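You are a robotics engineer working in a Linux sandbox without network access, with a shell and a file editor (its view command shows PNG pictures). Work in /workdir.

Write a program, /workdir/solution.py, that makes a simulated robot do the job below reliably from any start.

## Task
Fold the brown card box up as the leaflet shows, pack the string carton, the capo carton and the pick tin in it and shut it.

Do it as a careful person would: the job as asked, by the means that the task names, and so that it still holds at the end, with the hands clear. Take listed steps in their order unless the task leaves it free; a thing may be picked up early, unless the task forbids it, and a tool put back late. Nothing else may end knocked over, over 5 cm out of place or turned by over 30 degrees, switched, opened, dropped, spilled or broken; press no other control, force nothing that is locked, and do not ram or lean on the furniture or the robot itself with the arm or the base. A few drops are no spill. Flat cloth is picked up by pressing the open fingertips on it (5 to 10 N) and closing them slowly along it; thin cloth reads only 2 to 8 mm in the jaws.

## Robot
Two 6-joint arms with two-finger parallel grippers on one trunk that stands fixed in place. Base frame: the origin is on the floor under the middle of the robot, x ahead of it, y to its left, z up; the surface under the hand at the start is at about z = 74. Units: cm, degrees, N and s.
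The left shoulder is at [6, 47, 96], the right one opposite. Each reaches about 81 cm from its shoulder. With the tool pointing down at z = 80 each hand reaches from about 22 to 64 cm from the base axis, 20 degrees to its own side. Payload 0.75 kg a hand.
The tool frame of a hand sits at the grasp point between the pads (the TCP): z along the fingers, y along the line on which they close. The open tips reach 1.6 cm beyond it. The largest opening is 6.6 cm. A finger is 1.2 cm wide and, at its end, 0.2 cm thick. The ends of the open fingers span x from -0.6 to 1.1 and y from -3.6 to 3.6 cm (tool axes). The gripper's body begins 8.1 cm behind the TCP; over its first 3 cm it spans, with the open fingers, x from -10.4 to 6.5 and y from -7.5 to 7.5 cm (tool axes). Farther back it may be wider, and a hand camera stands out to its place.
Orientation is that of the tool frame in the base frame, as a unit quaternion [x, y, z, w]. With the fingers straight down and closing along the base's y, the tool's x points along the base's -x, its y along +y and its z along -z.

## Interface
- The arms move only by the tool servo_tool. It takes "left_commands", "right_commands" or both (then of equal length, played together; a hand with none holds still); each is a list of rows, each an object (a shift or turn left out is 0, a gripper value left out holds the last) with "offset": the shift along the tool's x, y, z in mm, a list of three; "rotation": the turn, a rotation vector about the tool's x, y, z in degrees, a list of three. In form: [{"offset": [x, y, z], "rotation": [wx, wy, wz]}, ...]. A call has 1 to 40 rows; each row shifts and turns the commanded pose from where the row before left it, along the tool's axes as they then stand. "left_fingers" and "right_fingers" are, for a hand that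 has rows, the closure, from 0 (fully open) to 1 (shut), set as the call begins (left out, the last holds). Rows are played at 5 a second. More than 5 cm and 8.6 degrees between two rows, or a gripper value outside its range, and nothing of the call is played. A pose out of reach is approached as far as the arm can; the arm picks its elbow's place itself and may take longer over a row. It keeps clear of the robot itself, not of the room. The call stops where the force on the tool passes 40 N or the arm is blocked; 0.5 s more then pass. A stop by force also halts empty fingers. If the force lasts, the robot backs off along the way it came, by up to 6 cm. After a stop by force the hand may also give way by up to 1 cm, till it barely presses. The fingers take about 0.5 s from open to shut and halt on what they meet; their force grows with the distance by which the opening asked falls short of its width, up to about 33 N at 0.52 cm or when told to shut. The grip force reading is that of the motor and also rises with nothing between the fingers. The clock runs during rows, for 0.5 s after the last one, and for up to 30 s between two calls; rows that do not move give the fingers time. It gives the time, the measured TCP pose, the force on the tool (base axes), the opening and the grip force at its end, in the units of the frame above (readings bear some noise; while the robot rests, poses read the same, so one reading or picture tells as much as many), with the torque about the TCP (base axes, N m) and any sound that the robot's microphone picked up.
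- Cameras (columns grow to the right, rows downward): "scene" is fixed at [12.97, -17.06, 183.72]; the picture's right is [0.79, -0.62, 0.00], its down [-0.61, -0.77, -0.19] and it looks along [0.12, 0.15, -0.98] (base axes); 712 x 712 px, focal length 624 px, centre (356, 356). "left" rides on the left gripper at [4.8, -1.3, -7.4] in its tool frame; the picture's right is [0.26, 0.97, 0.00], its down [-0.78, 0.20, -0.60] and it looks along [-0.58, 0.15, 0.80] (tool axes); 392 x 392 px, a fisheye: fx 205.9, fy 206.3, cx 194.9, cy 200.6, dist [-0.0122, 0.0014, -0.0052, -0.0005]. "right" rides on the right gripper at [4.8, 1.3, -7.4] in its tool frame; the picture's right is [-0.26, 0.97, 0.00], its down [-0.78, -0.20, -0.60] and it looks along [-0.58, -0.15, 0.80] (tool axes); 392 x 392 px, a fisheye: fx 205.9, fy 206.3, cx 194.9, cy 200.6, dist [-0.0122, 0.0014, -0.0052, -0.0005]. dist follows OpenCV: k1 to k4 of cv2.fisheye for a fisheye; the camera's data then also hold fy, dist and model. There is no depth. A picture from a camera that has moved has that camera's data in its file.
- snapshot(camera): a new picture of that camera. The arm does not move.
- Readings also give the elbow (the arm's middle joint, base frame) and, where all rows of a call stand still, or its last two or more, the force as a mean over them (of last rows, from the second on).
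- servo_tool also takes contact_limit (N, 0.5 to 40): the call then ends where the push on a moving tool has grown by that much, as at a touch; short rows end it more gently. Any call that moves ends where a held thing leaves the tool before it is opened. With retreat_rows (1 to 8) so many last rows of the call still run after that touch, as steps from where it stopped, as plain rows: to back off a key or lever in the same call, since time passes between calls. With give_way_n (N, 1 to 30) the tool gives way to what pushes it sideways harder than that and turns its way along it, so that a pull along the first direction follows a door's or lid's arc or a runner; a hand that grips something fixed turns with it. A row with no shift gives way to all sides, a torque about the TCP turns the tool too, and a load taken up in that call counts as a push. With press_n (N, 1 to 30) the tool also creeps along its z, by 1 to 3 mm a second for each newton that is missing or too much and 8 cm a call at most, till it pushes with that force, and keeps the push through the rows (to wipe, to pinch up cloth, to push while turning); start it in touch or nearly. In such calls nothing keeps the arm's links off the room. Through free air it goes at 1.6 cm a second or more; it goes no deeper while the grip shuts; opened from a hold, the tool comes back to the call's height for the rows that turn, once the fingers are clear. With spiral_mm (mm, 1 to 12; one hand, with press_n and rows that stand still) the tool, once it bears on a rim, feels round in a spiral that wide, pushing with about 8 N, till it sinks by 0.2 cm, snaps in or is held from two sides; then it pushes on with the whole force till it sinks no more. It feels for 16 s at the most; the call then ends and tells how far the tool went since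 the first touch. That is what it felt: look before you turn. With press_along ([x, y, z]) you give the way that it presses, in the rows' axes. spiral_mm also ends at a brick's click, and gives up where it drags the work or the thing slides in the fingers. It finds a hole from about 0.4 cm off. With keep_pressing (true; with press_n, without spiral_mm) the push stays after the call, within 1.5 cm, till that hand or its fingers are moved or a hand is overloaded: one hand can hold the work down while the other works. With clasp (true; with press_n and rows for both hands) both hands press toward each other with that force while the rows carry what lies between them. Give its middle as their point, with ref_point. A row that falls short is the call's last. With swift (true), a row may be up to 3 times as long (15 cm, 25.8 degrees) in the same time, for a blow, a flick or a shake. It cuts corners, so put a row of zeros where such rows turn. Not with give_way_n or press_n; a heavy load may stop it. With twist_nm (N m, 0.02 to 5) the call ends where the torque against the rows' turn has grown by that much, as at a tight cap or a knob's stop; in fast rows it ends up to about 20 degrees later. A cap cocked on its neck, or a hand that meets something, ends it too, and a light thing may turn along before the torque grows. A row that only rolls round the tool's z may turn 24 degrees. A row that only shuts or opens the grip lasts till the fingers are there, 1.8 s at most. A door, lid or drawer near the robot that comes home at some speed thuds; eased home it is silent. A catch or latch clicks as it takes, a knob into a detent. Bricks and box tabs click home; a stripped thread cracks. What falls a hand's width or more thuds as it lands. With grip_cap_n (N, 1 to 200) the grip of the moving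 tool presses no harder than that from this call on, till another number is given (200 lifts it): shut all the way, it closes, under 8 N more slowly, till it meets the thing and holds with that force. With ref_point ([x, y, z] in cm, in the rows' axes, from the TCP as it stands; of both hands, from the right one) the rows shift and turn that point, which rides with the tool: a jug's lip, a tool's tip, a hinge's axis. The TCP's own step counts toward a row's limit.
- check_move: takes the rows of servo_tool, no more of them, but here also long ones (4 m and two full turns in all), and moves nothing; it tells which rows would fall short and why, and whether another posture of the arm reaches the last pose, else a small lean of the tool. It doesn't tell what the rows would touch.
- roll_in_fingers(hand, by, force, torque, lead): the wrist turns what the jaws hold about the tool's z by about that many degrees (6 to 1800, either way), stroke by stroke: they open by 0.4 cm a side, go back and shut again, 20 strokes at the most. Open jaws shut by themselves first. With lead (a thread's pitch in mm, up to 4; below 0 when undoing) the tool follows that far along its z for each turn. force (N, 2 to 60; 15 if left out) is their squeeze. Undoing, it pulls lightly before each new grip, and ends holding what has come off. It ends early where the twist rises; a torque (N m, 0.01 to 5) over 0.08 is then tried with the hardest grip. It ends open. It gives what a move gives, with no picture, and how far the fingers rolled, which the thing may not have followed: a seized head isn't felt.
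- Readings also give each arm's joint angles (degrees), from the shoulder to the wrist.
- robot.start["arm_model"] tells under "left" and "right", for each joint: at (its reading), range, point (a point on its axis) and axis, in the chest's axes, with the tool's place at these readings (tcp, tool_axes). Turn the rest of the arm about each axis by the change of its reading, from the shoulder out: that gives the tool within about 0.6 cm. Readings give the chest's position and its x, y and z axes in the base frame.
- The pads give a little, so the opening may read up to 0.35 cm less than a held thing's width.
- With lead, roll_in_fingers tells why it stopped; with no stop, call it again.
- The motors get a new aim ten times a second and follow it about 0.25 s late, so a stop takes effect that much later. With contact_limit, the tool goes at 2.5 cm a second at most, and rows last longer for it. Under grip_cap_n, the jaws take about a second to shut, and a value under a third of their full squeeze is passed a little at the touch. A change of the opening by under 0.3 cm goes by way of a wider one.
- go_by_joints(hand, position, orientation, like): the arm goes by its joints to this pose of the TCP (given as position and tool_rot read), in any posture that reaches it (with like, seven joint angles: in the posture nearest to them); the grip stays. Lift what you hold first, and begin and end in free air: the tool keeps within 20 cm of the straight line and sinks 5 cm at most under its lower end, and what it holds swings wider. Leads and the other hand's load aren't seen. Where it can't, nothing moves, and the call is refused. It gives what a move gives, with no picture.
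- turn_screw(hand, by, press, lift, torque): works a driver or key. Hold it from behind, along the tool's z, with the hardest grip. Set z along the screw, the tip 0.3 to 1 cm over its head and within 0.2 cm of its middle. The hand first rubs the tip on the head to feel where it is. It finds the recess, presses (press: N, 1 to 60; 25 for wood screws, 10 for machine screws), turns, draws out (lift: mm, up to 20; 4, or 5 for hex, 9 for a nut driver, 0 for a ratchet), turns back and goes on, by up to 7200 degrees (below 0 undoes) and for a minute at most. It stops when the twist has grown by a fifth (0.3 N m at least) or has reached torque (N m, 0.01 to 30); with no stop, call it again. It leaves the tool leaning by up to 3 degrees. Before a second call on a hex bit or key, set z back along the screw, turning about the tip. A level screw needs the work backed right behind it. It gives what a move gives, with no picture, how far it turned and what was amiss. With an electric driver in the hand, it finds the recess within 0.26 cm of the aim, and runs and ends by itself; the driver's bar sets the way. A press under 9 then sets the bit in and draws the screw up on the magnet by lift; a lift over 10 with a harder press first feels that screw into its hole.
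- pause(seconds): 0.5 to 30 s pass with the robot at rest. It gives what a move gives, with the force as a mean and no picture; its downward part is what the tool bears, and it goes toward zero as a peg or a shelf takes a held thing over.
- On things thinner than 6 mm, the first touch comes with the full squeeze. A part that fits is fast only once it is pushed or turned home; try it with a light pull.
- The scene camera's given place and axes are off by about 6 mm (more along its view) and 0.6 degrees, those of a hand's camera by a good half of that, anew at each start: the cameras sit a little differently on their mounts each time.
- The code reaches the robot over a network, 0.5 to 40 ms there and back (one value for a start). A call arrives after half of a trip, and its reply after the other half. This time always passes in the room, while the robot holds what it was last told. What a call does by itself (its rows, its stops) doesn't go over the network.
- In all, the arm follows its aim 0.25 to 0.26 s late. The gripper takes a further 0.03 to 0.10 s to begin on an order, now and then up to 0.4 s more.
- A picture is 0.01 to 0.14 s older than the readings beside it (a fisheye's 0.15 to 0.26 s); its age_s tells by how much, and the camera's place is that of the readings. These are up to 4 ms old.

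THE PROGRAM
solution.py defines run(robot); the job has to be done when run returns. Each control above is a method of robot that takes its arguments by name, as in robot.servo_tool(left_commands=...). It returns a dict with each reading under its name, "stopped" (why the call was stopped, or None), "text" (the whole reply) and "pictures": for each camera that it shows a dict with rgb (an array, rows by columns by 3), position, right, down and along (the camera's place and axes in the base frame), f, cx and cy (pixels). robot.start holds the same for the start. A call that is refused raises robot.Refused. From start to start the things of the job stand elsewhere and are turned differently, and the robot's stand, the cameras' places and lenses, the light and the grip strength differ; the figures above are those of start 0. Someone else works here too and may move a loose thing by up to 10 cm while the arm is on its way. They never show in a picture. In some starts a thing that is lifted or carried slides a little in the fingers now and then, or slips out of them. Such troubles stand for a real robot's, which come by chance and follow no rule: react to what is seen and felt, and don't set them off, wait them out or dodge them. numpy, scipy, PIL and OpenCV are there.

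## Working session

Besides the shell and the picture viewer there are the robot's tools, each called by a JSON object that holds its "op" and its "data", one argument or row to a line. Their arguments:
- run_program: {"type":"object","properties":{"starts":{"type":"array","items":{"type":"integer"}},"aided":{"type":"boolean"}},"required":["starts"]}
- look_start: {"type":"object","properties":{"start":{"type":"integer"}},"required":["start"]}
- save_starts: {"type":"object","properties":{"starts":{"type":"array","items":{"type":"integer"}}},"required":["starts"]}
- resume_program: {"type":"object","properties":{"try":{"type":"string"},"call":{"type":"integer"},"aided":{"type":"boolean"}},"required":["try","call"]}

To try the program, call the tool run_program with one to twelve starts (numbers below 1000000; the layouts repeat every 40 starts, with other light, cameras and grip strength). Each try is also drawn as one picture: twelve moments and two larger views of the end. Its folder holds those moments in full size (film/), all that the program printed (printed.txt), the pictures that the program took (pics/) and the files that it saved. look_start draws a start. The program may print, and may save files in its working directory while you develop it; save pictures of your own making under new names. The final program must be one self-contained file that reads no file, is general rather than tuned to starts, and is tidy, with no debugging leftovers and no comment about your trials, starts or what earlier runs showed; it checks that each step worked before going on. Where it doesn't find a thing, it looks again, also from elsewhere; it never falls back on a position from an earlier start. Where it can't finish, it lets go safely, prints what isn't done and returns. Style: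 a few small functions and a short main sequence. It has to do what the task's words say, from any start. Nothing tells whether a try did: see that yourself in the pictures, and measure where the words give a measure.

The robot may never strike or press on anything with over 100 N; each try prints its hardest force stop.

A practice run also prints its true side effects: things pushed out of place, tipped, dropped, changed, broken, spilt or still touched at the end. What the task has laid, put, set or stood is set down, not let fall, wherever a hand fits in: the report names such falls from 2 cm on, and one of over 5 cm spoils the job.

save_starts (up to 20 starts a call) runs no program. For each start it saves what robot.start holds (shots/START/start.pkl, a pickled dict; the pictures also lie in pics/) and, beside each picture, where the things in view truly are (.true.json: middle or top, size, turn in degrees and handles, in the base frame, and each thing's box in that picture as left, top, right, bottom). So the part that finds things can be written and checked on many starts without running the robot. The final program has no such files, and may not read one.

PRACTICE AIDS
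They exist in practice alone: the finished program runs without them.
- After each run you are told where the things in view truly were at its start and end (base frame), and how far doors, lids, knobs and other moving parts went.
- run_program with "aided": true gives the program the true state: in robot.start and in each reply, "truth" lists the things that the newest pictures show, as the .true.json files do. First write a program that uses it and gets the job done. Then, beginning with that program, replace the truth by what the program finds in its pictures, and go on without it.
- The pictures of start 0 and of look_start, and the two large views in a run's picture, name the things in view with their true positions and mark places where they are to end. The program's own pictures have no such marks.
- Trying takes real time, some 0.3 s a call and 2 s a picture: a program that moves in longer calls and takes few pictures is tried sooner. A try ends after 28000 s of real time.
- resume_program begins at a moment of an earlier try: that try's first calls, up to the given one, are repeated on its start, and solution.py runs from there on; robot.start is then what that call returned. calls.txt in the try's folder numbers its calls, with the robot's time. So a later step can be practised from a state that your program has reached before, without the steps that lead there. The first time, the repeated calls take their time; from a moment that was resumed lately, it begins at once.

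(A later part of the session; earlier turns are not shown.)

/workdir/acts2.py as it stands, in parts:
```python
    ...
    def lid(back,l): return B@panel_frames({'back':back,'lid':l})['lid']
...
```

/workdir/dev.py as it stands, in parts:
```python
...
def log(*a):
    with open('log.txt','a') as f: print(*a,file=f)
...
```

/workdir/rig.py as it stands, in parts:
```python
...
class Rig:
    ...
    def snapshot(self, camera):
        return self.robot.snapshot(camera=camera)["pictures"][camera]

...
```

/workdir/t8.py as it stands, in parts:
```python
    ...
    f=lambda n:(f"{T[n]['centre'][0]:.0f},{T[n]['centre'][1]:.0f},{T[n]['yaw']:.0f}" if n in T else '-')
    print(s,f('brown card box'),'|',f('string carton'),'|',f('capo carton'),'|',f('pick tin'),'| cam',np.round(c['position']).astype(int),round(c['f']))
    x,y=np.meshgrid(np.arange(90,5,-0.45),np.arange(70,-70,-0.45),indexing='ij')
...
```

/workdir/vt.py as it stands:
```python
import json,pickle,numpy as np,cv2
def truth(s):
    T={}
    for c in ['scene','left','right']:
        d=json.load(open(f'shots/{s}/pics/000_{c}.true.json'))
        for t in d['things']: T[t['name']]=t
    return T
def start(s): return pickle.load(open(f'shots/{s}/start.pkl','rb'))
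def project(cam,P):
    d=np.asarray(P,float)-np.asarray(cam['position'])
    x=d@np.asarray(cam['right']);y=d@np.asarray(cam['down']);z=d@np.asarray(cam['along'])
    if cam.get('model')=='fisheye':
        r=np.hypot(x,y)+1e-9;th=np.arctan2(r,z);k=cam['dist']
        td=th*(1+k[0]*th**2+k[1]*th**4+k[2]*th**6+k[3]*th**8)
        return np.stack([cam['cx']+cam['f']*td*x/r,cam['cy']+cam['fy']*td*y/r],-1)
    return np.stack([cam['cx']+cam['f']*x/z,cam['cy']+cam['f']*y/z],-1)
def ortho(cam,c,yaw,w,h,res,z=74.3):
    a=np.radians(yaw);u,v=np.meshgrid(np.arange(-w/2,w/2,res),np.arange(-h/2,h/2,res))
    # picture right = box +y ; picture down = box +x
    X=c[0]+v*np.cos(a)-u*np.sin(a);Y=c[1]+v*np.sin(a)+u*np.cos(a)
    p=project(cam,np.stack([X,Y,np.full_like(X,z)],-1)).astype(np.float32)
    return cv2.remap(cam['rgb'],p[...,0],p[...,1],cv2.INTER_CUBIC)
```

```bash
mkdir -p /workdir/src && cd /workdir/src && cat > a_kin.py <<'E'
"""Folds a mailer box up from its flat blank, packs two cartons and a tin in it and shuts it. Units: cm, degrees, N."""
import cv2
import numpy as np
from scipy.optimize import least_squares
from scipy.spatial.transform import Rotation as Rot

TABLE = 74.0
CARD = 0.28
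JAW = 3.3
TIP = np.array([0.5, 0.0, 1.6])
UP = np.array([0.0, 0.0, 1.0])
SIGN = {"left": 1.0, "right": -1.0}


class Snag(Exception):
    """A step went wrong and may be tried again."""


class Unfinished(Exception):
    """A step can't be done."""


# ---------------------------------------------------------------- geometry

def cs(angle):
    return np.cos(np.radians(angle)), np.sin(np.radians(angle))


def turn(vector):
    return cv2.Rodrigues(np.radians(np.asarray(vector, float)))[0]


def rotvec(R):
    return Rot.from_matrix(R).as_rotvec(degrees=True)


def ry(angle):
    return turn([0, angle, 0])


def rz(angle):
    return turn([0, 0, angle])


def heading(v):
    return np.degrees(np.arctan2(v[1], v[0]))


def unit(v):
    return v / (np.linalg.norm(v, axis=-1, keepdims=True) + 1e-12)


def dot(a, b):
    return np.sum(a * b, axis=-1)


def frame(R=np.eye(3), origin=(0, 0, 0)):
    T = np.eye(4)
    T[:3, :3], T[:3, 3] = R, origin
    return T


def apply(T, points):
    return np.asarray(points, float) @ T[:3, :3].T + T[:3, 3]


def shifted(T, v):
    return frame(T[:3, :3], T[:3, 3] + v)


def nudge(v):
    return frame(turn(v[:3]), v[3:])


def gap(A, B):
    return np.linalg.norm(A[:3, 3] - B[:3, 3]), np.linalg.norm(rotvec(B[:3, :3] @ A[:3, :3].T))


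def near(A, B, distance, angle):
    return np.less(gap(A, B), (distance, angle)).all()


def slid(T, v):
    """The frame T moved along the table by (x, y, yaw)."""
    return frame(rz(v[2]) @ T[:3, :3], T[:3, 3] + [v[0], v[1], 0])


def slide(A, B):
    return np.array([*(B - A)[:2, 3], heading(B[:3, :3] @ A[0, :3])])


# ---------------------------------------------------------------- the arms

SAG = np.array([0, 0.13, 0.27, 0, 0, 0])
DRAG = np.array([0.22, 0.18, 0.3, 0.15, 0.17, 0.25])
DRAG_PER_LOAD = np.array([0, 0.075, 0.045, 0, 0, 0])
GIVE = np.array([0.75, 0.26, 0.22, 1.0, 0.42, 1.3])


def shoulder(side):
    return np.array([6, 47 * SIGN[side], 96])


def forward(side, q):
    s = SIGN[side]
    base = rz(-s * q[0])
    R = base @ ry(q[1] + q[2]) @ rz(-s * q[3]) @ ry(q[4]) @ rz(-s * q[5])
    wrist = base @ (ry(q[1]) @ [6, 0, 30] + ry(q[1] + q[2]) @ [0, 0, 30])
    return frame(R, shoulder(side) + wrist + 20 * R[:, 2])


def inverse(side, T):
    s, w = SIGN[side], T[:3, 3] - 20 * T[:3, 2] - shoulder(side)
    d, upper = np.linalg.norm(w), np.hypot(6, 30)
    a = np.degrees(np.arccos(np.clip((upper ** 2 + d * d - 900) / (2 * upper * d), -1, 1)))
    b = np.degrees(np.arccos(np.clip((900 + d * d - upper ** 2) / (60 * d), -1, 1)))
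    lean = heading([w[2], np.hypot(w[0], w[1])])
    q2 = lean - a - heading([30, 6])
    M = (rz(heading(w)) @ ry(lean + b)).T @ T[:3, :3]
    return np.array([-s * heading(w), q2, lean + b - q2, -s * heading(M[:, 2]),
                     np.degrees(np.arccos(np.clip(M[2, 2], -1, 1))), -s * heading([-M[2, 0], M[2, 1]])])


def jacobian(side, q):
    T, moved = forward(side, q), [forward(side, q + step) for step in 0.01 * np.eye(6)]
    return np.array([[*(U - T)[:3, 3], *rotvec(U[:3, :3] @ T[:3, :3].T)] for U in moved]).T / 0.01


def load(side, q):
    upper, fore = (ry(q[1]) @ [6, 0, 30])[0], 30 * cs(q[1] + q[2])[1]
    outer = 6.4 * (rz(SIGN[side] * q[0]) @ forward(side, q)[:3, 2])[0] + 1.15 * fore
    return np.array([0, outer + 2 * upper, outer, 0, 0, 0]) / 10


def attitude(side, T):
    """The tool's tilt from upright and its turn about the vertical, within the wrist's range."""
    tilt = unit(np.cross(-UP, T[:3, 2])) * np.degrees(np.arccos(np.clip(-T[2, 2], -1, 1)))
    return np.array([*tilt[:2], SIGN[side] * ((SIGN[side] * heading(turn(-tilt) @ T[:3, 0]) + 35) % 360 - 35)])


def between(side, A, B, u):
    a = (1 - u) * attitude(side, A) + u * attitude(side, B)
    return frame(turn([*a[:2], 0]) @ rz(a[2]) @ turn([180, 0, 0]), (1 - u) * A[:3, 3] + u * B[:3, 3])


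def hand(B, point, facing=(1, 0), lean=(0, 0), finger=(0, 0)):
    """The tool's pose that puts the fingertips' middle, or the tip that is `finger` off it, at a point of frame B."""
    M = B[:3, :3] @ turn([-lean[1], lean[0], 0])
    x, z = M @ [*facing, 0], -M[:, 2]
    R = np.column_stack([x, np.cross(z, x), z])
    return frame(R, apply(B, point) - M @ [*finger, 0] - R @ TIP)


def read_pose(reading, side):
    return frame(Rot.from_quat(reading[side + "_tool_rot"]).as_matrix(), reading[side + "_position"])


def camera_pose(cam):
    axes = np.column_stack([cam["right"], cam["down"], cam["along"]])
    return frame(Rot.from_matrix(axes).as_matrix(), cam["position"])


class Arm:
    """Turns true poses and wanted pushes into rows, allowing for the joints' offsets, sag, friction and give."""

    def __init__(self, side, reading):
        self.side, self.offset, self.shift = side, np.zeros(6), np.zeros(3)
        self.mount = self.drawn_mount = np.linalg.inv(read_pose(reading, side)) @ camera_pose(reading["pictures"][side])
        self.read(reading)
        self.restart()

    def read(self, reading):
        self.joints = inverse(self.side, read_pose(reading, self.side))
        self.width, self.squeeze = reading[self.side + "_gripper_width"], reading[self.side + "_finger_force"]

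    @property
    def pose(self):
        return self.true_pose(self.joints)

    def true_pose(self, q):
        return shifted(forward(self.side, q + self.offset), self.shift)

    def joints_for(self, T):
        return inverse(self.side, shifted(T, -self.shift)) - self.offset

    def own(self, x, y, z, facing=180, lean=(0, 0)):
        """A pose given for the left arm, mirrored for the right."""
        return hand(frame(np.diag([1, SIGN[self.side], 1])), (x, y, z), cs(facing), lean)

    @property
    def home(self):
        return self.own(30, 27, 98)

    def restart(self):
        self.way, self.trim, self.push = np.zeros(6), np.zeros(6), np.zeros(3)
        self.command = forward(self.side, self.joints - SAG * load(self.side, self.joints))
        self.stay()

    def stay(self):
        self.aim, self.goal = self.pose, self.joints

    def step(self, aim, push):
        q = self.joints_for(aim)
        self.way = np.clip(self.way + (q - self.goal) / 0.1, -1, 1)
        self.aim, self.goal, self.push = aim, q, push
        weight, J = load(self.side, q), jacobian(self.side, q)
        torque = 0.573 * J[:3].T @ push + J[3:].T @ np.cross(aim[:3, :3] @ TIP, push) / 100
        lead = (DRAG + DRAG_PER_LOAD * np.abs(weight)) * self.way - SAG * weight + GIVE * torque + self.trim
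        D = np.linalg.inv(self.command) @ forward(self.side, q + lead)
        v = np.r_[rotvec(D[:3, :3]), D[:3, 3]]
        v /= max(1, np.linalg.norm(v[:3]) / 8.4, np.linalg.norm(v[3:]) / 4.9)
        self.command = self.command @ nudge(v)
        return {"offset": list(10 * v[3:]), "rotation": list(v[:3])}


class Rig:
    """Both arms and the three cameras."""

    def __init__(self, robot):
        self.robot, self.heard, self.pictures = robot, "", {}
        self.arms = [Arm(side, robot.start) for side in SIGN]
        self.scene_pose = camera_pose(robot.start["pictures"]["scene"])

    def take(self, reading):
        self.heard, self.pictures = self.heard + reading["text"], {}
        for arm in self.arms:
            arm.read(reading)

    def picture(self, arm=None):
        name = arm.side if arm else "scene"
        if name not in self.pictures:
            cam = self.robot.snapshot(camera=name)["pictures"][name]
            self.pictures[name] = Picture(cam, arm.pose @ arm.mount if arm else self.scene_pose)
        return self.pictures[name]

    def play(self, rows, **options):
        for i in range(0, max(map(len, rows.values())), 40):
            reading = self.robot.servo_tool(**{arm.side + "_commands": r[i:i + 40] for arm, r in rows.items()}, **options)
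            self.take(reading)
            if reading["stopped"] or "out of reach" in reading["text"]:
                for arm in rows:
                    arm.restart()
                raise Snag(reading["stopped"] or "a pose is out of reach")

    def move(self, paths, pace=3.0, wait=0.0, jaws=None, **options):
        """Plays each arm's poses, or (pose, push) pairs, in step. pace: cm a row; wait: s; jaws: each arm's opening."""
        paths = {arm: [w if isinstance(w, tuple) else (w, np.zeros(3)) for w in path] for arm, path in paths.items()}
        rows = {arm: [] for arm in paths}
        for i in range(max(map(len, paths.values()))):
            legs = {arm: (arm.aim, arm.push, *path[min(i, len(path) - 1)]) for arm, path in paths.items()}
            n = 1 + int(max(max(gap(A, B)[0] / pace, np.linalg.norm(G - F) / 4,
                                np.linalg.norm(attitude(arm.side, A) - attitude(arm.side, B)) / min(6.5, 5 * pace))
                            for arm, (A, F, B, G) in legs.items()))
            for arm, (A, F, B, G) in legs.items():
                rows[arm] += [arm.step(between(arm.side, A, B, j / n), F + (G - F) * j / n) for j in range(1, n + 1)]
        for arm, width in (jaws or {}).items():
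            options[arm.side + "_fingers"] = float(np.clip(1 - width / (2 * JAW), 0, 1))
        self.play({arm: r + [{}] * round(5 * wait) for arm, r in rows.items()}, **options)

    def grip(self, arm, width, force=20, wait=1.0):
        self.move({arm: [(arm.aim, arm.push)]}, wait=wait, jaws={arm: width}, grip_cap_n=force)

    def travel(self, goals, height=8, **options):
        """Goes to each arm's goal with the fingertips at least so high over the table on the way."""
        def over(T):
            return shifted(T, max(0, TABLE + height + JAW * abs(T[2, 1]) - apply(T, TIP)[2]) * UP)
        self.move({arm: [over(arm.aim), over(T), T] for arm, T in goals.items()}, **options)

    def swing(self, arm, aim):
        """Goes by the joints, after which the robot's commanded pose is known exactly."""
        q = arm.joints_for(aim)
        command = forward(arm.side, q - SAG * load(arm.side, q))
        self.take(self.robot.go_by_joints(hand=arm.side, position=list(command[:3, 3]),
                                          orientation=list(Rot.from_matrix(command[:3, :3]).as_quat())))
        arm.restart()
        arm.command, arm.aim, arm.goal = command, aim, q

    def settle(self, arm, within=0.12):
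        for _ in range(3):
            if near(arm.pose, arm.aim, within, 5 * within):
                break
            arm.trim = arm.trim + np.clip(0.8 * (arm.goal - arm.joints), -1, 1)
            arm.goal = arm.joints
            self.play({arm: [arm.step(arm.aim, arm.push), {}]})

    def press(self, goals, force):
        self.move({arm: [(T, -3 * UP)] for arm, T in goals.items()}, pace=0.4, wait=0.2)
        for arm in goals:
            arm.stay()
        self.move({arm: [(arm.aim, -force * UP)] for arm in goals})

    def rise(self, *arms, by=2):
        for arm in arms:
            arm.stay()
        self.move({arm: [shifted(arm.aim, min(by, 2) * UP), shifted(arm.aim, by * UP)] for arm in arms}, pace=1.5)
E
cat > b_see.py <<'E'


# ---------------------------------------------------------------- seeing

class Picture:
    def __init__(self, cam, pose):
        self.cam, self.pose, self.tinted = cam, pose, {}
        self.rgb = cv2.GaussianBlur(cam["rgb"].astype(np.float32), (0, 0), 0.7)
        self.fisheye = cam.get("model") == "fisheye"

    @property
    def eye(self):
        return self.pose[:3, 3]

    def pixels(self, points):
        cam, (x, y, z) = self.cam, np.moveaxis(apply(np.linalg.inv(self.pose), points), -1, 0)
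        if self.fisheye:
            r = np.hypot(x, y) + 1e-9
            t = np.minimum(np.arctan2(r, z), 1.4)
            scale = t * np.polyval([*cam["dist"][::-1], 1], t * t) / r
        else:
            scale = 1 / np.maximum(z, 1)
        return np.stack([cam["cx"] + cam["f"] * scale * x, cam["cy"] + cam.get("fy", cam["f"]) * scale * y], -1)

    def shows(self, points):
        uv, size = self.pixels(points), np.array(self.rgb.shape[1::-1])
        inside = ((uv > 3) & (uv < size - 4)).all(-1)
        return inside & (np.linalg.norm(uv / size - 0.5, axis=-1) < 0.53) if self.fisheye else inside

    def sample(self, tint, points):
        if tint not in self.tinted:
            self.tinted[tint] = np.float32(tint(*np.moveaxis(self.rgb, -1, 0)))
        return cv2.remap(self.tinted[tint], np.float32(self.pixels(points)), None, cv2.INTER_LINEAR)


def grid(x, y, z):
    return np.stack(np.meshgrid(x, y, [z], indexing="ij"), -1)[:, :, 0]


class Thing:
    """Hinged slabs on the table. parts: name -> (parent, point on the hinge, hinge axis, convex outline)."""

    def __init__(self, parts, thickness, tint):
        self.parts, self.half, self.tint = parts, thickness / 2, tint
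        self.pose, self.angles = frame(origin=(38, 0, TABLE + self.half)), dict.fromkeys(parts, 0.0)
        self.bounds, rim = [], []
        for i, (*_, outline) in enumerate(parts.values()):
            corners = np.pad(np.array(outline, float), ((0, 0), (0, 1)))
            sides = np.roll(corners, -1, 0) - corners
            normals = unit(np.cross(sides, UP))
            normals *= np.sign(dot(normals, corners - corners.mean(0)))[:, None]
            self.bounds.append((normals, dot(normals, corners)))
            for corner, side, normal in zip(corners, sides, normals):
                n = int(np.linalg.norm(side) / 0.5)
                rim += [(i, corner + side * (k + 0.5) / n, normal) for k in range(n)]
        self.part, self.rim, self.normals = map(np.array, zip(*rim))

    def frames(self, **angles):
        """Each part's frame, with the hinges at their known angles or at those given."""
        F, angles = {None: self.pose}, {**self.angles, **angles}
        for name, (parent, point, axis, _) in self.parts.items():
            R, pivot = turn(angles[name] * np.array([*axis, 0])), np.array([*point, 0])
            F[name] = F[parent] @ frame(R, pivot - R @ pivot)
        return {name: F[name] for name in self.parts}

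    def placed(self, part, local):
        T = np.array(list(self.frames().values()))[part]
        return dot(T[:, :3, :3], local[:, None]) + T[:, :3, 3]

    def silhouette(self, eye):
        """The rim points that stand against the table as seen from the eye: part, own place, place, outward way."""
        F = np.array(list(self.frames().values()))
        R, middle = F[self.part, :3, :3], self.placed(self.part, self.rim)
        normal, up, view = dot(R, self.normals[:, None]), R[:, :, 2], eye - middle
        face = -self.half * np.sign(dot(view, normal) * dot(view, up))[:, None]
        points = middle + face * up
        out = unit(np.cross(eye - points, np.cross(up, normal)))
        out *= np.sign(dot(out, 0.5 * normal + face * up))[:, None]
        clear = np.ones(len(points), bool)
        for G, (normals, limits) in zip(np.linalg.inv(F), self.bounds):
            for beside in (0.05, 0.55):
                start, ray = apply(G, eye), (points + beside * out - eye) @ G[:3, :3].T
                hit = start - ray * (start[2] / ray[:, 2:])
                clear &= (hit @ normals.T > limits).any(1) | (start[2] * ray[:, 2] > 0)
        return self.part[clear], (self.rim + face * UP)[clear], points[clear], out[clear]


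def steps_down(picture, thing, reach):
    """Looks across the silhouette for the strongest step down of the thing's tint, within so many pixels."""
    part, local, points, out = thing.silhouette(picture.eye)
    pixel = out * np.linalg.norm(points - picture.eye, axis=1, keepdims=True) / picture.cam["f"]
    offsets = np.arange(-reach, reach + 0.1, 0.25)
    profile = picture.sample(thing.tint, points[:, None] + pixel[:, None] * offsets[:, None])
    drop = profile[:, :-8] - profile[:, 8:]
    edge = points + pixel * offsets[4:-4][drop.argmax(1), None]
    planes = unit(np.cross(np.cross(points - picture.eye, out), edge - picture.eye)) @ picture.pose[:3, :3]
    shown = picture.shows(points) & picture.shows(edge)
    return drop.max(1)[shown], (part[shown], local[shown], planes[shown])


def find_edges(picture, thing, reach):
    drop, edges = steps_down(picture, thing, reach if picture.fisheye else max(3, reach / 2))
    return [e[drop > 15] for e in edges]


def misfit(picture, thing, edges):
    """How many pixels each rim point lies off the plane through the camera and the edge that was found for it."""
    part, local, planes = edges
    return picture.cam["f"] * dot(planes, unit(apply(np.linalg.inv(picture.pose), thing.placed(part, local))))


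def fit(thing, pictures, change, spread, reaches=(16, 8, 4, 3)):
    """Finds the change, of about the given spread, that lays the silhouette on the edges. Gives those that agree."""
    def errors(v):
        change(v)
        return np.concatenate([misfit(picture, thing, e) for picture, e in zip(pictures, edges)] + [v / spread])
    v = np.zeros(len(spread))
    for reach in reaches:
        edges = [find_edges(picture, thing, reach) for picture in pictures]
        v = least_squares(errors, v, loss="cauchy", f_scale=reach / 6, xtol=1e-3, ftol=1e-4).x
        change(v)
    return [[e[np.abs(misfit(picture, thing, found)) < 1] for e in found] for picture, found in zip(pictures, edges)]


def fit_thing(thing, pictures, hinges=()):
    """Refines the thing's place and these hinges' angles; gives the number of edges that agree."""
    pose, angles = thing.pose, thing.angles

    def change(v):
        thing.pose = slid(pose, v)
        thing.angles = {**angles, **{name: angles[name] + a for name, a in zip(hinges, v[3:])}}
    return sum(len(part) for part, *_ in fit(thing, pictures, change, np.array([0.5, 0.5, 1.5] + [2.0] * len(hinges))))


def fit_camera(thing, picture, spread=(10, 1)):
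    pose = picture.pose

    def change(v):
        picture.pose = pose @ nudge(v)
    return fit(thing, [picture], change, np.repeat(spread, 3), (20, 12, 6, 4, 3))[0]


def search(thing, picture, radius, yaws, cell=0.5):
    """Moves the thing to where its silhouette best matches the picture, within a radius and among these turns."""
    start, size, n = thing.pose, int((np.abs(thing.rim).max() + 4) / cell), int(radius / cell)
    span = cell * np.arange(-size - n, size + n + 1)
    table = grid(start[0, 3] + span, start[1, 3] + span, TABLE)
    slope = np.stack(np.gradient(cv2.GaussianBlur(picture.sample(thing.tint, table), (0, 0), 1.2), cell), -1)
    slope *= (cv2.erode(np.uint8(picture.shows(table)), np.ones((7, 7))) / (np.linalg.norm(slope, axis=-1) + 8))[..., None]
    found = []
    for yaw in yaws:
        thing.pose = slid(start, (0, 0, yaw))
        *_, points, out = thing.silhouette(picture.eye)
        cast = picture.eye + (points - picture.eye) * (TABLE - picture.eye[2]) / (points[:, 2:] - picture.eye[2])
        at = np.round((cast - start[:3, 3])[:, :2] / cell).astype(int)
        kept = np.abs(at).max(1) <= size
        template = np.zeros((2 * size + 1, 2 * size + 1, 2), np.float32)
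        np.add.at(template, tuple(at[kept].T + size), -unit(out[kept, :2]))
        score = cv2.matchTemplate(np.float32(slope), template, cv2.TM_CCORR)
        found.append((score.max(), *cell * (np.array(np.unravel_index(score.argmax(), score.shape)) - n), yaw))
    thing.pose = slid(start, max(found)[1:])


def support(thing, pictures):
    return sum(np.sum(np.tanh(steps_down(picture, thing, 3)[0] / 30) - 0.3) for picture in pictures)


# ---------------------------------------------------------------- the things

def mirrored(points):
    return list(points) + [(-x, y) for x, y in points[::-1]]


def blank_panels():
    """The flat blank: x across it, toward the robot once it is placed, and y toward the lid."""
    panels = {"base": (None, (0, 0), (1, 0), mirrored([(9.65, -8.65), (9.65, 8.65)])),
              "front": ("base", (0, -8.65), (-1, 0), mirrored([(9.78, -13.97), (9.78, -8.65)])),
              "top": ("front", (0, -13.97), (-1, 0), mirrored([(9.38, -14.62), (9.38, -13.97)])),
              "inner": ("top", (0, -14.62), (-1, 0), mirrored([(9.1, -19.87), (9.38, -14.62)])),
              "back": ("base", (0, 8.65), (1, 0), mirrored([(9.78, 8.65), (9.78, 13.96)])),
              "lid": ("back", (0, 13.96), (1, 0), mirrored([(9.2, 13.96), (9.2, 30.26)])),
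              "flap": ("lid", (0, 30.26), (1, 0), mirrored([(8.8, 30.26), (7.6, 34.75)]))}
    side = [(9.65, -8.31), (15, -8.31), (15, 8.31), (9.65, 8.31)]
    ear = [(10.02, 8.31), (14.82, 8.31), (14.82, 12.35), (13.85, 14.3), (10.02, 14.3)]
    wing = [(9.2, 14.6), (10.8, 15.3), (12.05, 16.55), (13.05, 18.1), (13.78, 19.7), (13.78, 27.8), (9.2, 29.65)]
    for s, where in ((1, "near"), (-1, "far")):
        panels[f"{where} side"] = ("base", (9.65 * s, -5.5), (0, -s), [(x * s, y) for x, y in side])
        panels[f"{where} wing"] = ("lid", (9.2 * s, 25.5), (0, -s), [(x * s, y) for x, y in wing])
        for e, end in ((-1, "front"), (1, "back")):
            panels[f"{where} {end} ear"] = (f"{where} side", (9.65 * s, 8.31 * e), (e, 0), [(x * s, y * e) for x, y in ear])
    return panels


def brown(r, g, b):
    return 1.25 * r - b


def vivid(r, g, b):
    top = np.maximum(np.maximum(r, g), b)
    return 100 * np.log(2 * top - np.minimum(np.minimum(r, g), b) + 30)


def purple(r, g, b):
    return (b > 1.3 * g + 10) & (r > 1.08 * g)


def green(r, g, b):
    return (g > 1.25 * r + 8) & (g > 0.95 * b)


def red(r, g, b):
    return (r > 1.5 * g + 15) & (r > 1.5 * b) & (g < 1.35 * b + 10)


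class Item(Thing):
    """A thing to pack, gripped across its own y. spot: its place in the box."""

    def __init__(self, name, colour, outline, spot):
        super().__init__({name: (None, (0, 0), (1, 0), outline)}, 1.7, vivid)
        self.name, self.colour, self.spot = name, colour, spot
        self.length, self.width = np.ptp(outline, axis=0)
        self.round, self.packed = self.length - self.width < 0.5, False

    def patches(self, picture, cell=0.5):
        """Places on the table that show the thing's colour, the strongest first."""
        table = grid(np.arange(18, 78, cell), np.arange(-68, 68, cell), TABLE + self.half)
        share = picture.sample(self.colour, table) * picture.shows(table)
        blob = cv2.GaussianBlur(share, (0, 0), 1.5 / cell) - cv2.GaussianBlur(share, (0, 0), 4 / cell)
        peaks = (blob == cv2.dilate(blob, np.ones((15, 15)))) & (blob > 0.02)
        return table[peaks][np.argsort(-blob[peaks])[:3]]

    def locate(self, picture, around=()):
        """Looks for the thing's shape where its colour shows, then around the given places."""
        known = self.pose
        for place in [*self.patches(picture), *around]:
            self.pose = frame(origin=place)
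            search(self, picture, 3.5, [0] if self.round else range(0, 180, 6), cell=0.3)
            if fit_thing(self, [picture]) > 0.55 * len(self.rim):
                return True
        self.pose = known
        return False


def goods():
    return [Item("string carton", purple, mirrored([(4.75, -2.5), (4.75, 2.5)]), (3.0, 3.0)),
            Item("capo carton", green, mirrored([(4.25, -2.0), (4.25, 2.0)]), (3.0, -3.1)),
            Item("pick tin", red, [2.6 * np.array(cs(a)) for a in range(0, 360, 15)], (-5.2, 0))]
E
cd .. && cat > t10.py <<'E'
import time,sys
for f in ('src/a_kin.py','src/b_see.py'): exec(open(f).read())
from vt import truth,start
np.set_printoptions(precision=1,suppress=True,linewidth=200)
t0=time.time()
for s in range(40):
    S=start(s);T=truth(s);o=f'{s:2d}'
    for it in goods():
        t=T[it.name];o+=' |'
        for c in ('scene','left' if t['centre'][1]>0 else 'right'):
            P=Picture(S['pictures'][c],camera_pose(S['pictures'][c]))
            if it.locate(P):
                e=np.linalg.norm(it.pose[:2,3]-t['centre'][:2]);a=(heading(it.pose[:,0])-t['yaw']+90)%180-90
                o+=f" {'**' if e>5 else ''}{e:.1f}"+('' if it.round else f"/{a:.0f}")+f"({fit_thing(it,[P])/len(it.rim):.2f})"
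            else: o+=' -' if P.shows(np.array(t['centre'])) else ' out'
    print(o)
print(time.time()-t0)
E
python3 t10.py
```

```text
 0 | 0.2/-0(0.83) 3.5/-1(0.62) | 0.2/1(0.64) 4.3/-0(0.60) | 0.5(0.92) 3.8(0.71)
 1 | - - | 1.1/0(0.68) 1.4/3(0.88) | 1.7(1.00) -
 2 | 0.9/-1(0.88) 0.3/1(0.90) | - - | 1.0(1.00) -
 3 | - - | - - | 0.8(1.00) 2.1(0.75)
 4 | 2.6/1(0.66) - | 2.1/0(0.92) 3.1/-2(0.88) | - 1.4(1.00)
 5 | 0.8/0(0.64) 1.8/-2(1.00) | 0.9/1(0.76) - | 1.3(0.96) 1.2(1.00)
 6 | - 1.1/-2(0.81) | - 1.0/-1(0.92) | 1.1(0.88) 0.1(0.96)
 7 | - 1.1/-3(0.79) | - 0.2/-4(0.68) | 0.9(0.83) 4.8(0.71)
 8 | 1.1/1(0.93) - | 1.2/1(0.98) 2.9/8(0.88) | 2.2(0.79) 1.9(1.00)
 9 | 2.2/-1(0.64) 2.3/2(0.79) | 2.2/1(0.64) 0.9/3(0.84) | - -
10 | 0.5/-0(0.83) - | 0.5/-0(0.62) 1.2/1(0.86) | 0.6(0.92) 2.5(0.92)
11 | 1.7/-1(0.78) - | 1.6/0(0.64) - | - 1.1(0.92)
12 | 1.6/0(0.83) 0.9/-1(0.90) | - 1.8/-1(0.88) | 1.8(0.92) 2.7(1.00)
13 | - - | - - | 0.8(0.92) 1.2(1.00)
14 | 1.6/-0(0.95) 2.1/-0(0.97) | 1.4/1(0.74) 1.7/0(0.98) | 0.9(0.71) 1.8(0.92)
15 | - - | - 1.8/1(0.60) | 0.2(0.96) 1.6(1.00)
16 | 1.0/-0(0.57) - | 0.6/-0(0.82) - | 0.9(1.00) -
17 | 1.3/-0(0.64) 1.9/3(0.66) | 1.6/1(0.64) 0.7/3(0.82) | 1.2(0.96) -
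18 | - - | - 1.1/2(0.64) | 1.8(0.83) -
19 | 1.1/1(0.98) 1.3/0(0.66) | 1.1/1(0.72) - | 1.7(0.96) 3.4(0.75)
20 | 1.1/1(0.71) - | 1.4/-0(0.68) 1.9/-4(0.82) | - 3.2(0.88)
21 | 0.8/-0(0.60) - | 1.1/-1(0.98) 0.9/3(0.80) | 4.2(0.88) 1.3(1.00)
22 | 1.7/-0(0.62) - | 1.9/0(0.88) 2.4/2(0.60) | 1.9(1.00) **5.1(0.62)
23 | 0.9/0(0.81) - | 0.6/1(0.60) - | 1.0(1.00) 1.9(1.00)
24 | 1.2/1(0.86) - | 1.0/0(1.00) 3.7/-6(0.60) | - 3.0(1.00)
25 | 2.3/0(0.79) 2.0/-5(0.97) | - 2.4/-5(0.56) | 0.7(0.79) -
26 | - - | - 1.7/-4(0.86) | - -
27 | - - | 1.2/2(0.62) - | 0.8(0.88) 0.2(0.96)
28 | 1.1/-0(0.62) - | - 1.3/2(0.62) | 0.3(0.96) 1.7(0.96)
29 | 1.0/-1(0.88) 3.4/1(0.93) | 1.6/0(0.66) out | 1.5(0.75) 0.5(0.88)
30 | 1.0/1(0.53) 1.5/1(0.72) | 1.0/0(0.84) 1.3/2(0.94) | 0.9(1.00) 1.3(0.83)
31 | - 3.0/-2(0.79) | - - | 0.9(1.00) 0.7(0.79)
32 | 1.5/-0(0.66) - | 2.2/1(0.74) 1.5/1(0.82) | 2.2(1.00) 0.2(1.00)
33 | 1.3/0(0.66) 1.5/2(0.84) | 1.1/2(0.58) 2.3/1(0.66) | 1.5(1.00) -
34 | - 1.4/8(0.76) | - - | 2.1(0.96) 1.0(1.00)
35 | 2.4/-0(0.76) 2.1/-1(0.81) | - 1.3/-1(0.62) | 1.5(1.00) -
36 | 1.0/0(0.83) 2.4/3(0.81) | - 2.2/2(0.58) | 0.6(0.88) 2.5(0.92)
37 | 1.4/-0(0.79) 1.9/-2(1.00) | - - | - 3.2(0.54)
38 | 1.5/0(0.66) - | - - | 1.4(1.00) -
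39 | - 1.2/1(0.81) | - 1.2/1(1.00) | 0.5(0.71) 0.9(1.00)
38.94662880897522
```

```bash
cd /workdir; ls; ls src; wc -l src/* *.py; cat src/a_kin.py
```

```text
L
acts.py
acts2.py
build.py
cal.py
cal21.pkl
dev.py
e10.py
e11.py
e12.py
e13.py
e14.py
e15.py
e16.py
e17.py
e18.py
e19.py
e20.py
e21.py
e22.py
e23.py
e24.py
e25.py
e26.py
e27.py
e28.py
e29.py
e9.py
kin.py
model.py
old
pics
rig.py
runs
see.py
sheet.py
shots
solution.py
src
start0
t10.py
t4.py
t5.py
t6.py
t7.py
t8.py
t9.py
v
vt.py
a_kin.py
b_see.py
   295 src/a_kin.py
   247 src/b_see.py
    97 acts.py
    84 acts2.py
     7 build.py
    77 cal.py
    44 dev.py
    20 e10.py
    23 e11.py
    30 e12.py
     7 e13.py
     7 e14.py
    18 e15.py
    16 e16.py
    13 e17.py
     4 e18.py
    13 e19.py
    15 e20.py
     7 e21.py
    12 e22.py
     6 e23.py
    14 e24.py
    17 e25.py
     3 e26.py
    18 e27.py
    38 e28.py
    21 e29.py
    10 e9.py
   110 kin.py
    62 model.py
   131 rig.py
    87 see.py
    18 sheet.py
   715 solution.py
    17 t10.py
    52 t4.py
    32 t5.py
    16 t6.py
    18 t7.py
    16 t8.py
    17 t9.py
    22 vt.py
  2476 total
"""Folds a mailer box up from its flat blank, packs two cartons and a tin in it and shuts it. Units: cm, degrees, N."""
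import cv2
import numpy as np
from scipy.optimize import least_squares
from scipy.spatial.transform import Rotation as Rot

TABLE = 74.0
CARD = 0.28
JAW = 3.3
TIP = np.array([0.5, 0.0, 1.6])
UP = np.array([0.0, 0.0, 1.0])
SIGN = {"left": 1.0, "right": -1.0}


class Snag(Exception):
    """A step went wrong and may be tried again."""


class Unfinished(Exception):
    """A step can't be done."""


# ---------------------------------------------------------------- geometry

def cs(angle):
    return np.cos(np.radians(angle)), np.sin(np.radians(angle))


def turn(vector):
    return cv2.Rodrigues(np.radians(np.asarray(vector, float)))[0]


def rotvec(R):
    return Rot.from_matrix(R).as_rotvec(degrees=True)


def ry(angle):
    return turn([0, angle, 0])


def rz(angle):
    return turn([0, 0, angle])


def heading(v):
    return np.degrees(np.arctan2(v[1], v[0]))


def unit(v):
    return v / (np.linalg.norm(v, axis=-1, keepdims=True) + 1e-12)


def dot(a, b):
    return np.sum(a * b, axis=-1)


def frame(R=np.eye(3), origin=(0, 0, 0)):
    T = np.eye(4)
    T[:3, :3], T[:3, 3] = R, origin
    return T


def apply(T, points):
    return np.asarray(points, float) @ T[:3, :3].T + T[:3, 3]


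def shifted(T, v):
    return frame(T[:3, :3], T[:3, 3] + v)


def nudge(v):
    return frame(turn(v[:3]), v[3:])


def gap(A, B):
    return np.linalg.norm(A[:3, 3] - B[:3, 3]), np.linalg.norm(rotvec(B[:3, :3] @ A[:3, :3].T))


def near(A, B, distance, angle):
    return np.less(gap(A, B), (distance, angle)).all()


def slid(T, v):
    """The frame T moved along the table by (x, y, yaw)."""
    return frame(rz(v[2]) @ T[:3, :3], T[:3, 3] + [v[0], v[1], 0])


def slide(A, B):
    return np.array([*(B - A)[:2, 3], heading(B[:3, :3] @ A[0, :3])])


# ---------------------------------------------------------------- the arms

SAG = np.array([0, 0.13, 0.27, 0, 0, 0])
DRAG = np.array([0.22, 0.18, 0.3, 0.15, 0.17, 0.25])
DRAG_PER_LOAD = np.array([0, 0.075, 0.045, 0, 0, 0])
GIVE = np.array([0.75, 0.26, 0.22, 1.0, 0.42, 1.3])


def shoulder(side):
    return np.array([6, 47 * SIGN[side], 96])


def forward(side, q):
    s = SIGN[side]
    base = rz(-s * q[0])
    R = base @ ry(q[1] + q[2]) @ rz(-s * q[3]) @ ry(q[4]) @ rz(-s * q[5])
    wrist = base @ (ry(q[1]) @ [6, 0, 30] + ry(q[1] + q[2]) @ [0, 0, 30])
    return frame(R, shoulder(side) + wrist + 20 * R[:, 2])


def inverse(side, T):
    s, w = SIGN[side], T[:3, 3] - 20 * T[:3, 2] - shoulder(side)
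    d, upper = np.linalg.norm(w), np.hypot(6, 30)
    a = np.degrees(np.arccos(np.clip((upper ** 2 + d * d - 900) / (2 * upper * d), -1, 1)))
    b = np.degrees(np.arccos(np.clip((900 + d * d - upper ** 2) / (60 * d), -1, 1)))
    lean = heading([w[2], np.hypot(w[0], w[1])])
    q2 = lean - a - heading([30, 6])
    M = (rz(heading(w)) @ ry(lean + b)).T @ T[:3, :3]
    return np.array([-s * heading(w), q2, lean + b - q2, -s * heading(M[:, 2]),
                     np.degrees(np.arccos(np.clip(M[2, 2], -1, 1))), -s * heading([-M[2, 0], M[2, 1]])])


def jacobian(side, q):
    T, moved = forward(side, q), [forward(side, q + step) for step in 0.01 * np.eye(6)]
    return np.array([[*(U - T)[:3, 3], *rotvec(U[:3, :3] @ T[:3, :3].T)] for U in moved]).T / 0.01


def load(side, q):
    upper, fore = (ry(q[1]) @ [6, 0, 30])[0], 30 * cs(q[1] + q[2])[1]
    outer = 6.4 * (rz(SIGN[side] * q[0]) @ forward(side, q)[:3, 2])[0] + 1.15 * fore
    return np.array([0, outer + 2 * upper, outer, 0, 0, 0]) / 10


def attitude(side, T):
    """The tool's tilt from upright and its turn about the vertical, within the wrist's range."""
    tilt = unit(np.cross(-UP, T[:3, 2])) * np.degrees(np.arccos(np.clip(-T[2, 2], -1, 1)))
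    return np.array([*tilt[:2], SIGN[side] * ((SIGN[side] * heading(turn(-tilt) @ T[:3, 0]) + 35) % 360 - 35)])


def between(side, A, B, u):
    a = (1 - u) * attitude(side, A) + u * attitude(side, B)
    return frame(turn([*a[:2], 0]) @ rz(a[2]) @ turn([180, 0, 0]), (1 - u) * A[:3, 3] + u * B[:3, 3])


def hand(B, point, facing=(1, 0), lean=(0, 0), finger=(0, 0)):
    """The tool's pose that puts the fingertips' middle, or the tip that is `finger` off it, at a point of frame B."""
    M = B[:3, :3] @ turn([-lean[1], lean[0], 0])
    x, z = M @ [*facing, 0], -M[:, 2]
    R = np.column_stack([x, np.cross(z, x), z])
    return frame(R, apply(B, point) - M @ [*finger, 0] - R @ TIP)


def read_pose(reading, side):
    return frame(Rot.from_quat(reading[side + "_tool_rot"]).as_matrix(), reading[side + "_position"])


def camera_pose(cam):
    axes = np.column_stack([cam["right"], cam["down"], cam["along"]])
    return frame(Rot.from_matrix(axes).as_matrix(), cam["position"])


class Arm:
    """Turns true poses and wanted pushes into rows, allowing for the joints' offsets, sag, friction and give."""

    def __init__(self, side, reading):
        self.side, self.offset, self.shift = side, np.zeros(6), np.zeros(3)
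        self.mount = self.drawn_mount = np.linalg.inv(read_pose(reading, side)) @ camera_pose(reading["pictures"][side])
        self.read(reading)
        self.restart()

    def read(self, reading):
        self.joints = inverse(self.side, read_pose(reading, self.side))
        self.width, self.squeeze = reading[self.side + "_gripper_width"], reading[self.side + "_finger_force"]

    @property
    def pose(self):
        return self.true_pose(self.joints)

    def true_pose(self, q):
        return shifted(forward(self.side, q + self.offset), self.shift)

    def joints_for(self, T):
        return inverse(self.side, shifted(T, -self.shift)) - self.offset

    def own(self, x, y, z, facing=180, lean=(0, 0)):
        """A pose given for the left arm, mirrored for the right."""
        return hand(frame(np.diag([1, SIGN[self.side], 1])), (x, y, z), cs(facing), lean)

    @property
    def home(self):
        return self.own(30, 27, 98)

    def restart(self):
        self.way, self.trim, self.push = np.zeros(6), np.zeros(6), np.zeros(3)
        self.command = forward(self.side, self.joints - SAG * load(self.side, self.joints))
        self.stay()

    def stay(self):
        self.aim, self.goal = self.pose, self.joints

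    def step(self, aim, push):
        q = self.joints_for(aim)
        self.way = np.clip(self.way + (q - self.goal) / 0.1, -1, 1)
        self.aim, self.goal, self.push = aim, q, push
        weight, J = load(self.side, q), jacobian(self.side, q)
        torque = 0.573 * J[:3].T @ push + J[3:].T @ np.cross(aim[:3, :3] @ TIP, push) / 100
        lead = (DRAG + DRAG_PER_LOAD * np.abs(weight)) * self.way - SAG * weight + GIVE * torque + self.trim
        D = np.linalg.inv(self.command) @ forward(self.side, q + lead)
        v = np.r_[rotvec(D[:3, :3]), D[:3, 3]]
        v /= max(1, np.linalg.norm(v[:3]) / 8.4, np.linalg.norm(v[3:]) / 4.9)
        self.command = self.command @ nudge(v)
        return {"offset": list(10 * v[3:]), "rotation": list(v[:3])}


class Rig:
    """Both arms and the three cameras."""

    def __init__(self, robot):
        self.robot, self.heard, self.pictures = robot, "", {}
        self.arms = [Arm(side, robot.start) for side in SIGN]
        self.scene_pose = camera_pose(robot.start["pictures"]["scene"])

    def take(self, reading):
        self.heard, self.pictures = self.heard + reading["text"], {}
        for arm in self.arms:
            arm.read(reading)

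    def picture(self, arm=None):
        name = arm.side if arm else "scene"
        if name not in self.pictures:
            cam = self.robot.snapshot(camera=name)["pictures"][name]
            self.pictures[name] = Picture(cam, arm.pose @ arm.mount if arm else self.scene_pose)
        return self.pictures[name]

    def play(self, rows, **options):
        for i in range(0, max(map(len, rows.values())), 40):
            reading = self.robot.servo_tool(**{arm.side + "_commands": r[i:i + 40] for arm, r in rows.items()}, **options)
            self.take(reading)
            if reading["stopped"] or "out of reach" in reading["text"]:
                for arm in rows:
                    arm.restart()
                raise Snag(reading["stopped"] or "a pose is out of reach")

    def move(self, paths, pace=3.0, wait=0.0, jaws=None, **options):
        """Plays each arm's poses, or (pose, push) pairs, in step. pace: cm a row; wait: s; jaws: each arm's opening."""
        paths = {arm: [w if isinstance(w, tuple) else (w, np.zeros(3)) for w in path] for arm, path in paths.items()}
        rows = {arm: [] for arm in paths}
        for i in range(max(map(len, paths.values()))):
            legs = {arm: (arm.aim, arm.push, *path[min(i, len(path) - 1)]) for arm, path in paths.items()}
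            n = 1 + int(max(max(gap(A, B)[0] / pace, np.linalg.norm(G - F) / 4,
                                np.linalg.norm(attitude(arm.side, A) - attitude(arm.side, B)) / min(6.5, 5 * pace))
                            for arm, (A, F, B, G) in legs.items()))
            for arm, (A, F, B, G) in legs.items():
                rows[arm] += [arm.step(between(arm.side, A, B, j / n), F + (G - F) * j / n) for j in range(1, n + 1)]
        for arm, width in (jaws or {}).items():
            options[arm.side + "_fingers"] = float(np.clip(1 - width / (2 * JAW), 0, 1))
        self.play({arm: r + [{}] * round(5 * wait) for arm, r in rows.items()}, **options)

    def grip(self, arm, width, force=20, wait=1.0):
        self.move({arm: [(arm.aim, arm.push)]}, wait=wait, jaws={arm: width}, grip_cap_n=force)

    def travel(self, goals, height=8, **options):
        """Goes to each arm's goal with the fingertips at least so high over the table on the way."""
        def over(T):
            return shifted(T, max(0, TABLE + height + JAW * abs(T[2, 1]) - apply(T, TIP)[2]) * UP)
        self.move({arm: [over(arm.aim), over(T), T] for arm, T in goals.items()}, **options)

    def swing(self, arm, aim):
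        """Goes by the joints, after which the robot's commanded pose is known exactly."""
        q = arm.joints_for(aim)
        command = forward(arm.side, q - SAG * load(arm.side, q))
        self.take(self.robot.go_by_joints(hand=arm.side, position=list(command[:3, 3]),
                                          orientation=list(Rot.from_matrix(command[:3, :3]).as_quat())))
        arm.restart()
        arm.command, arm.aim, arm.goal = command, aim, q

    def settle(self, arm, within=0.12):
        for _ in range(3):
            if near(arm.pose, arm.aim, within, 5 * within):
                break
            arm.trim = arm.trim + np.clip(0.8 * (arm.goal - arm.joints), -1, 1)
            arm.goal = arm.joints
            self.play({arm: [arm.step(arm.aim, arm.push), {}]})

    def press(self, goals, force):
        self.move({arm: [(T, -3 * UP)] for arm, T in goals.items()}, pace=0.4, wait=0.2)
        for arm in goals:
            arm.stay()
        self.move({arm: [(arm.aim, -force * UP)] for arm in goals})

    def rise(self, *arms, by=2):
        for arm in arms:
            arm.stay()
        self.move({arm: [shifted(arm.aim, min(by, 2) * UP), shifted(arm.aim, by * UP)] for arm in arms}, pace=1.5)
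```

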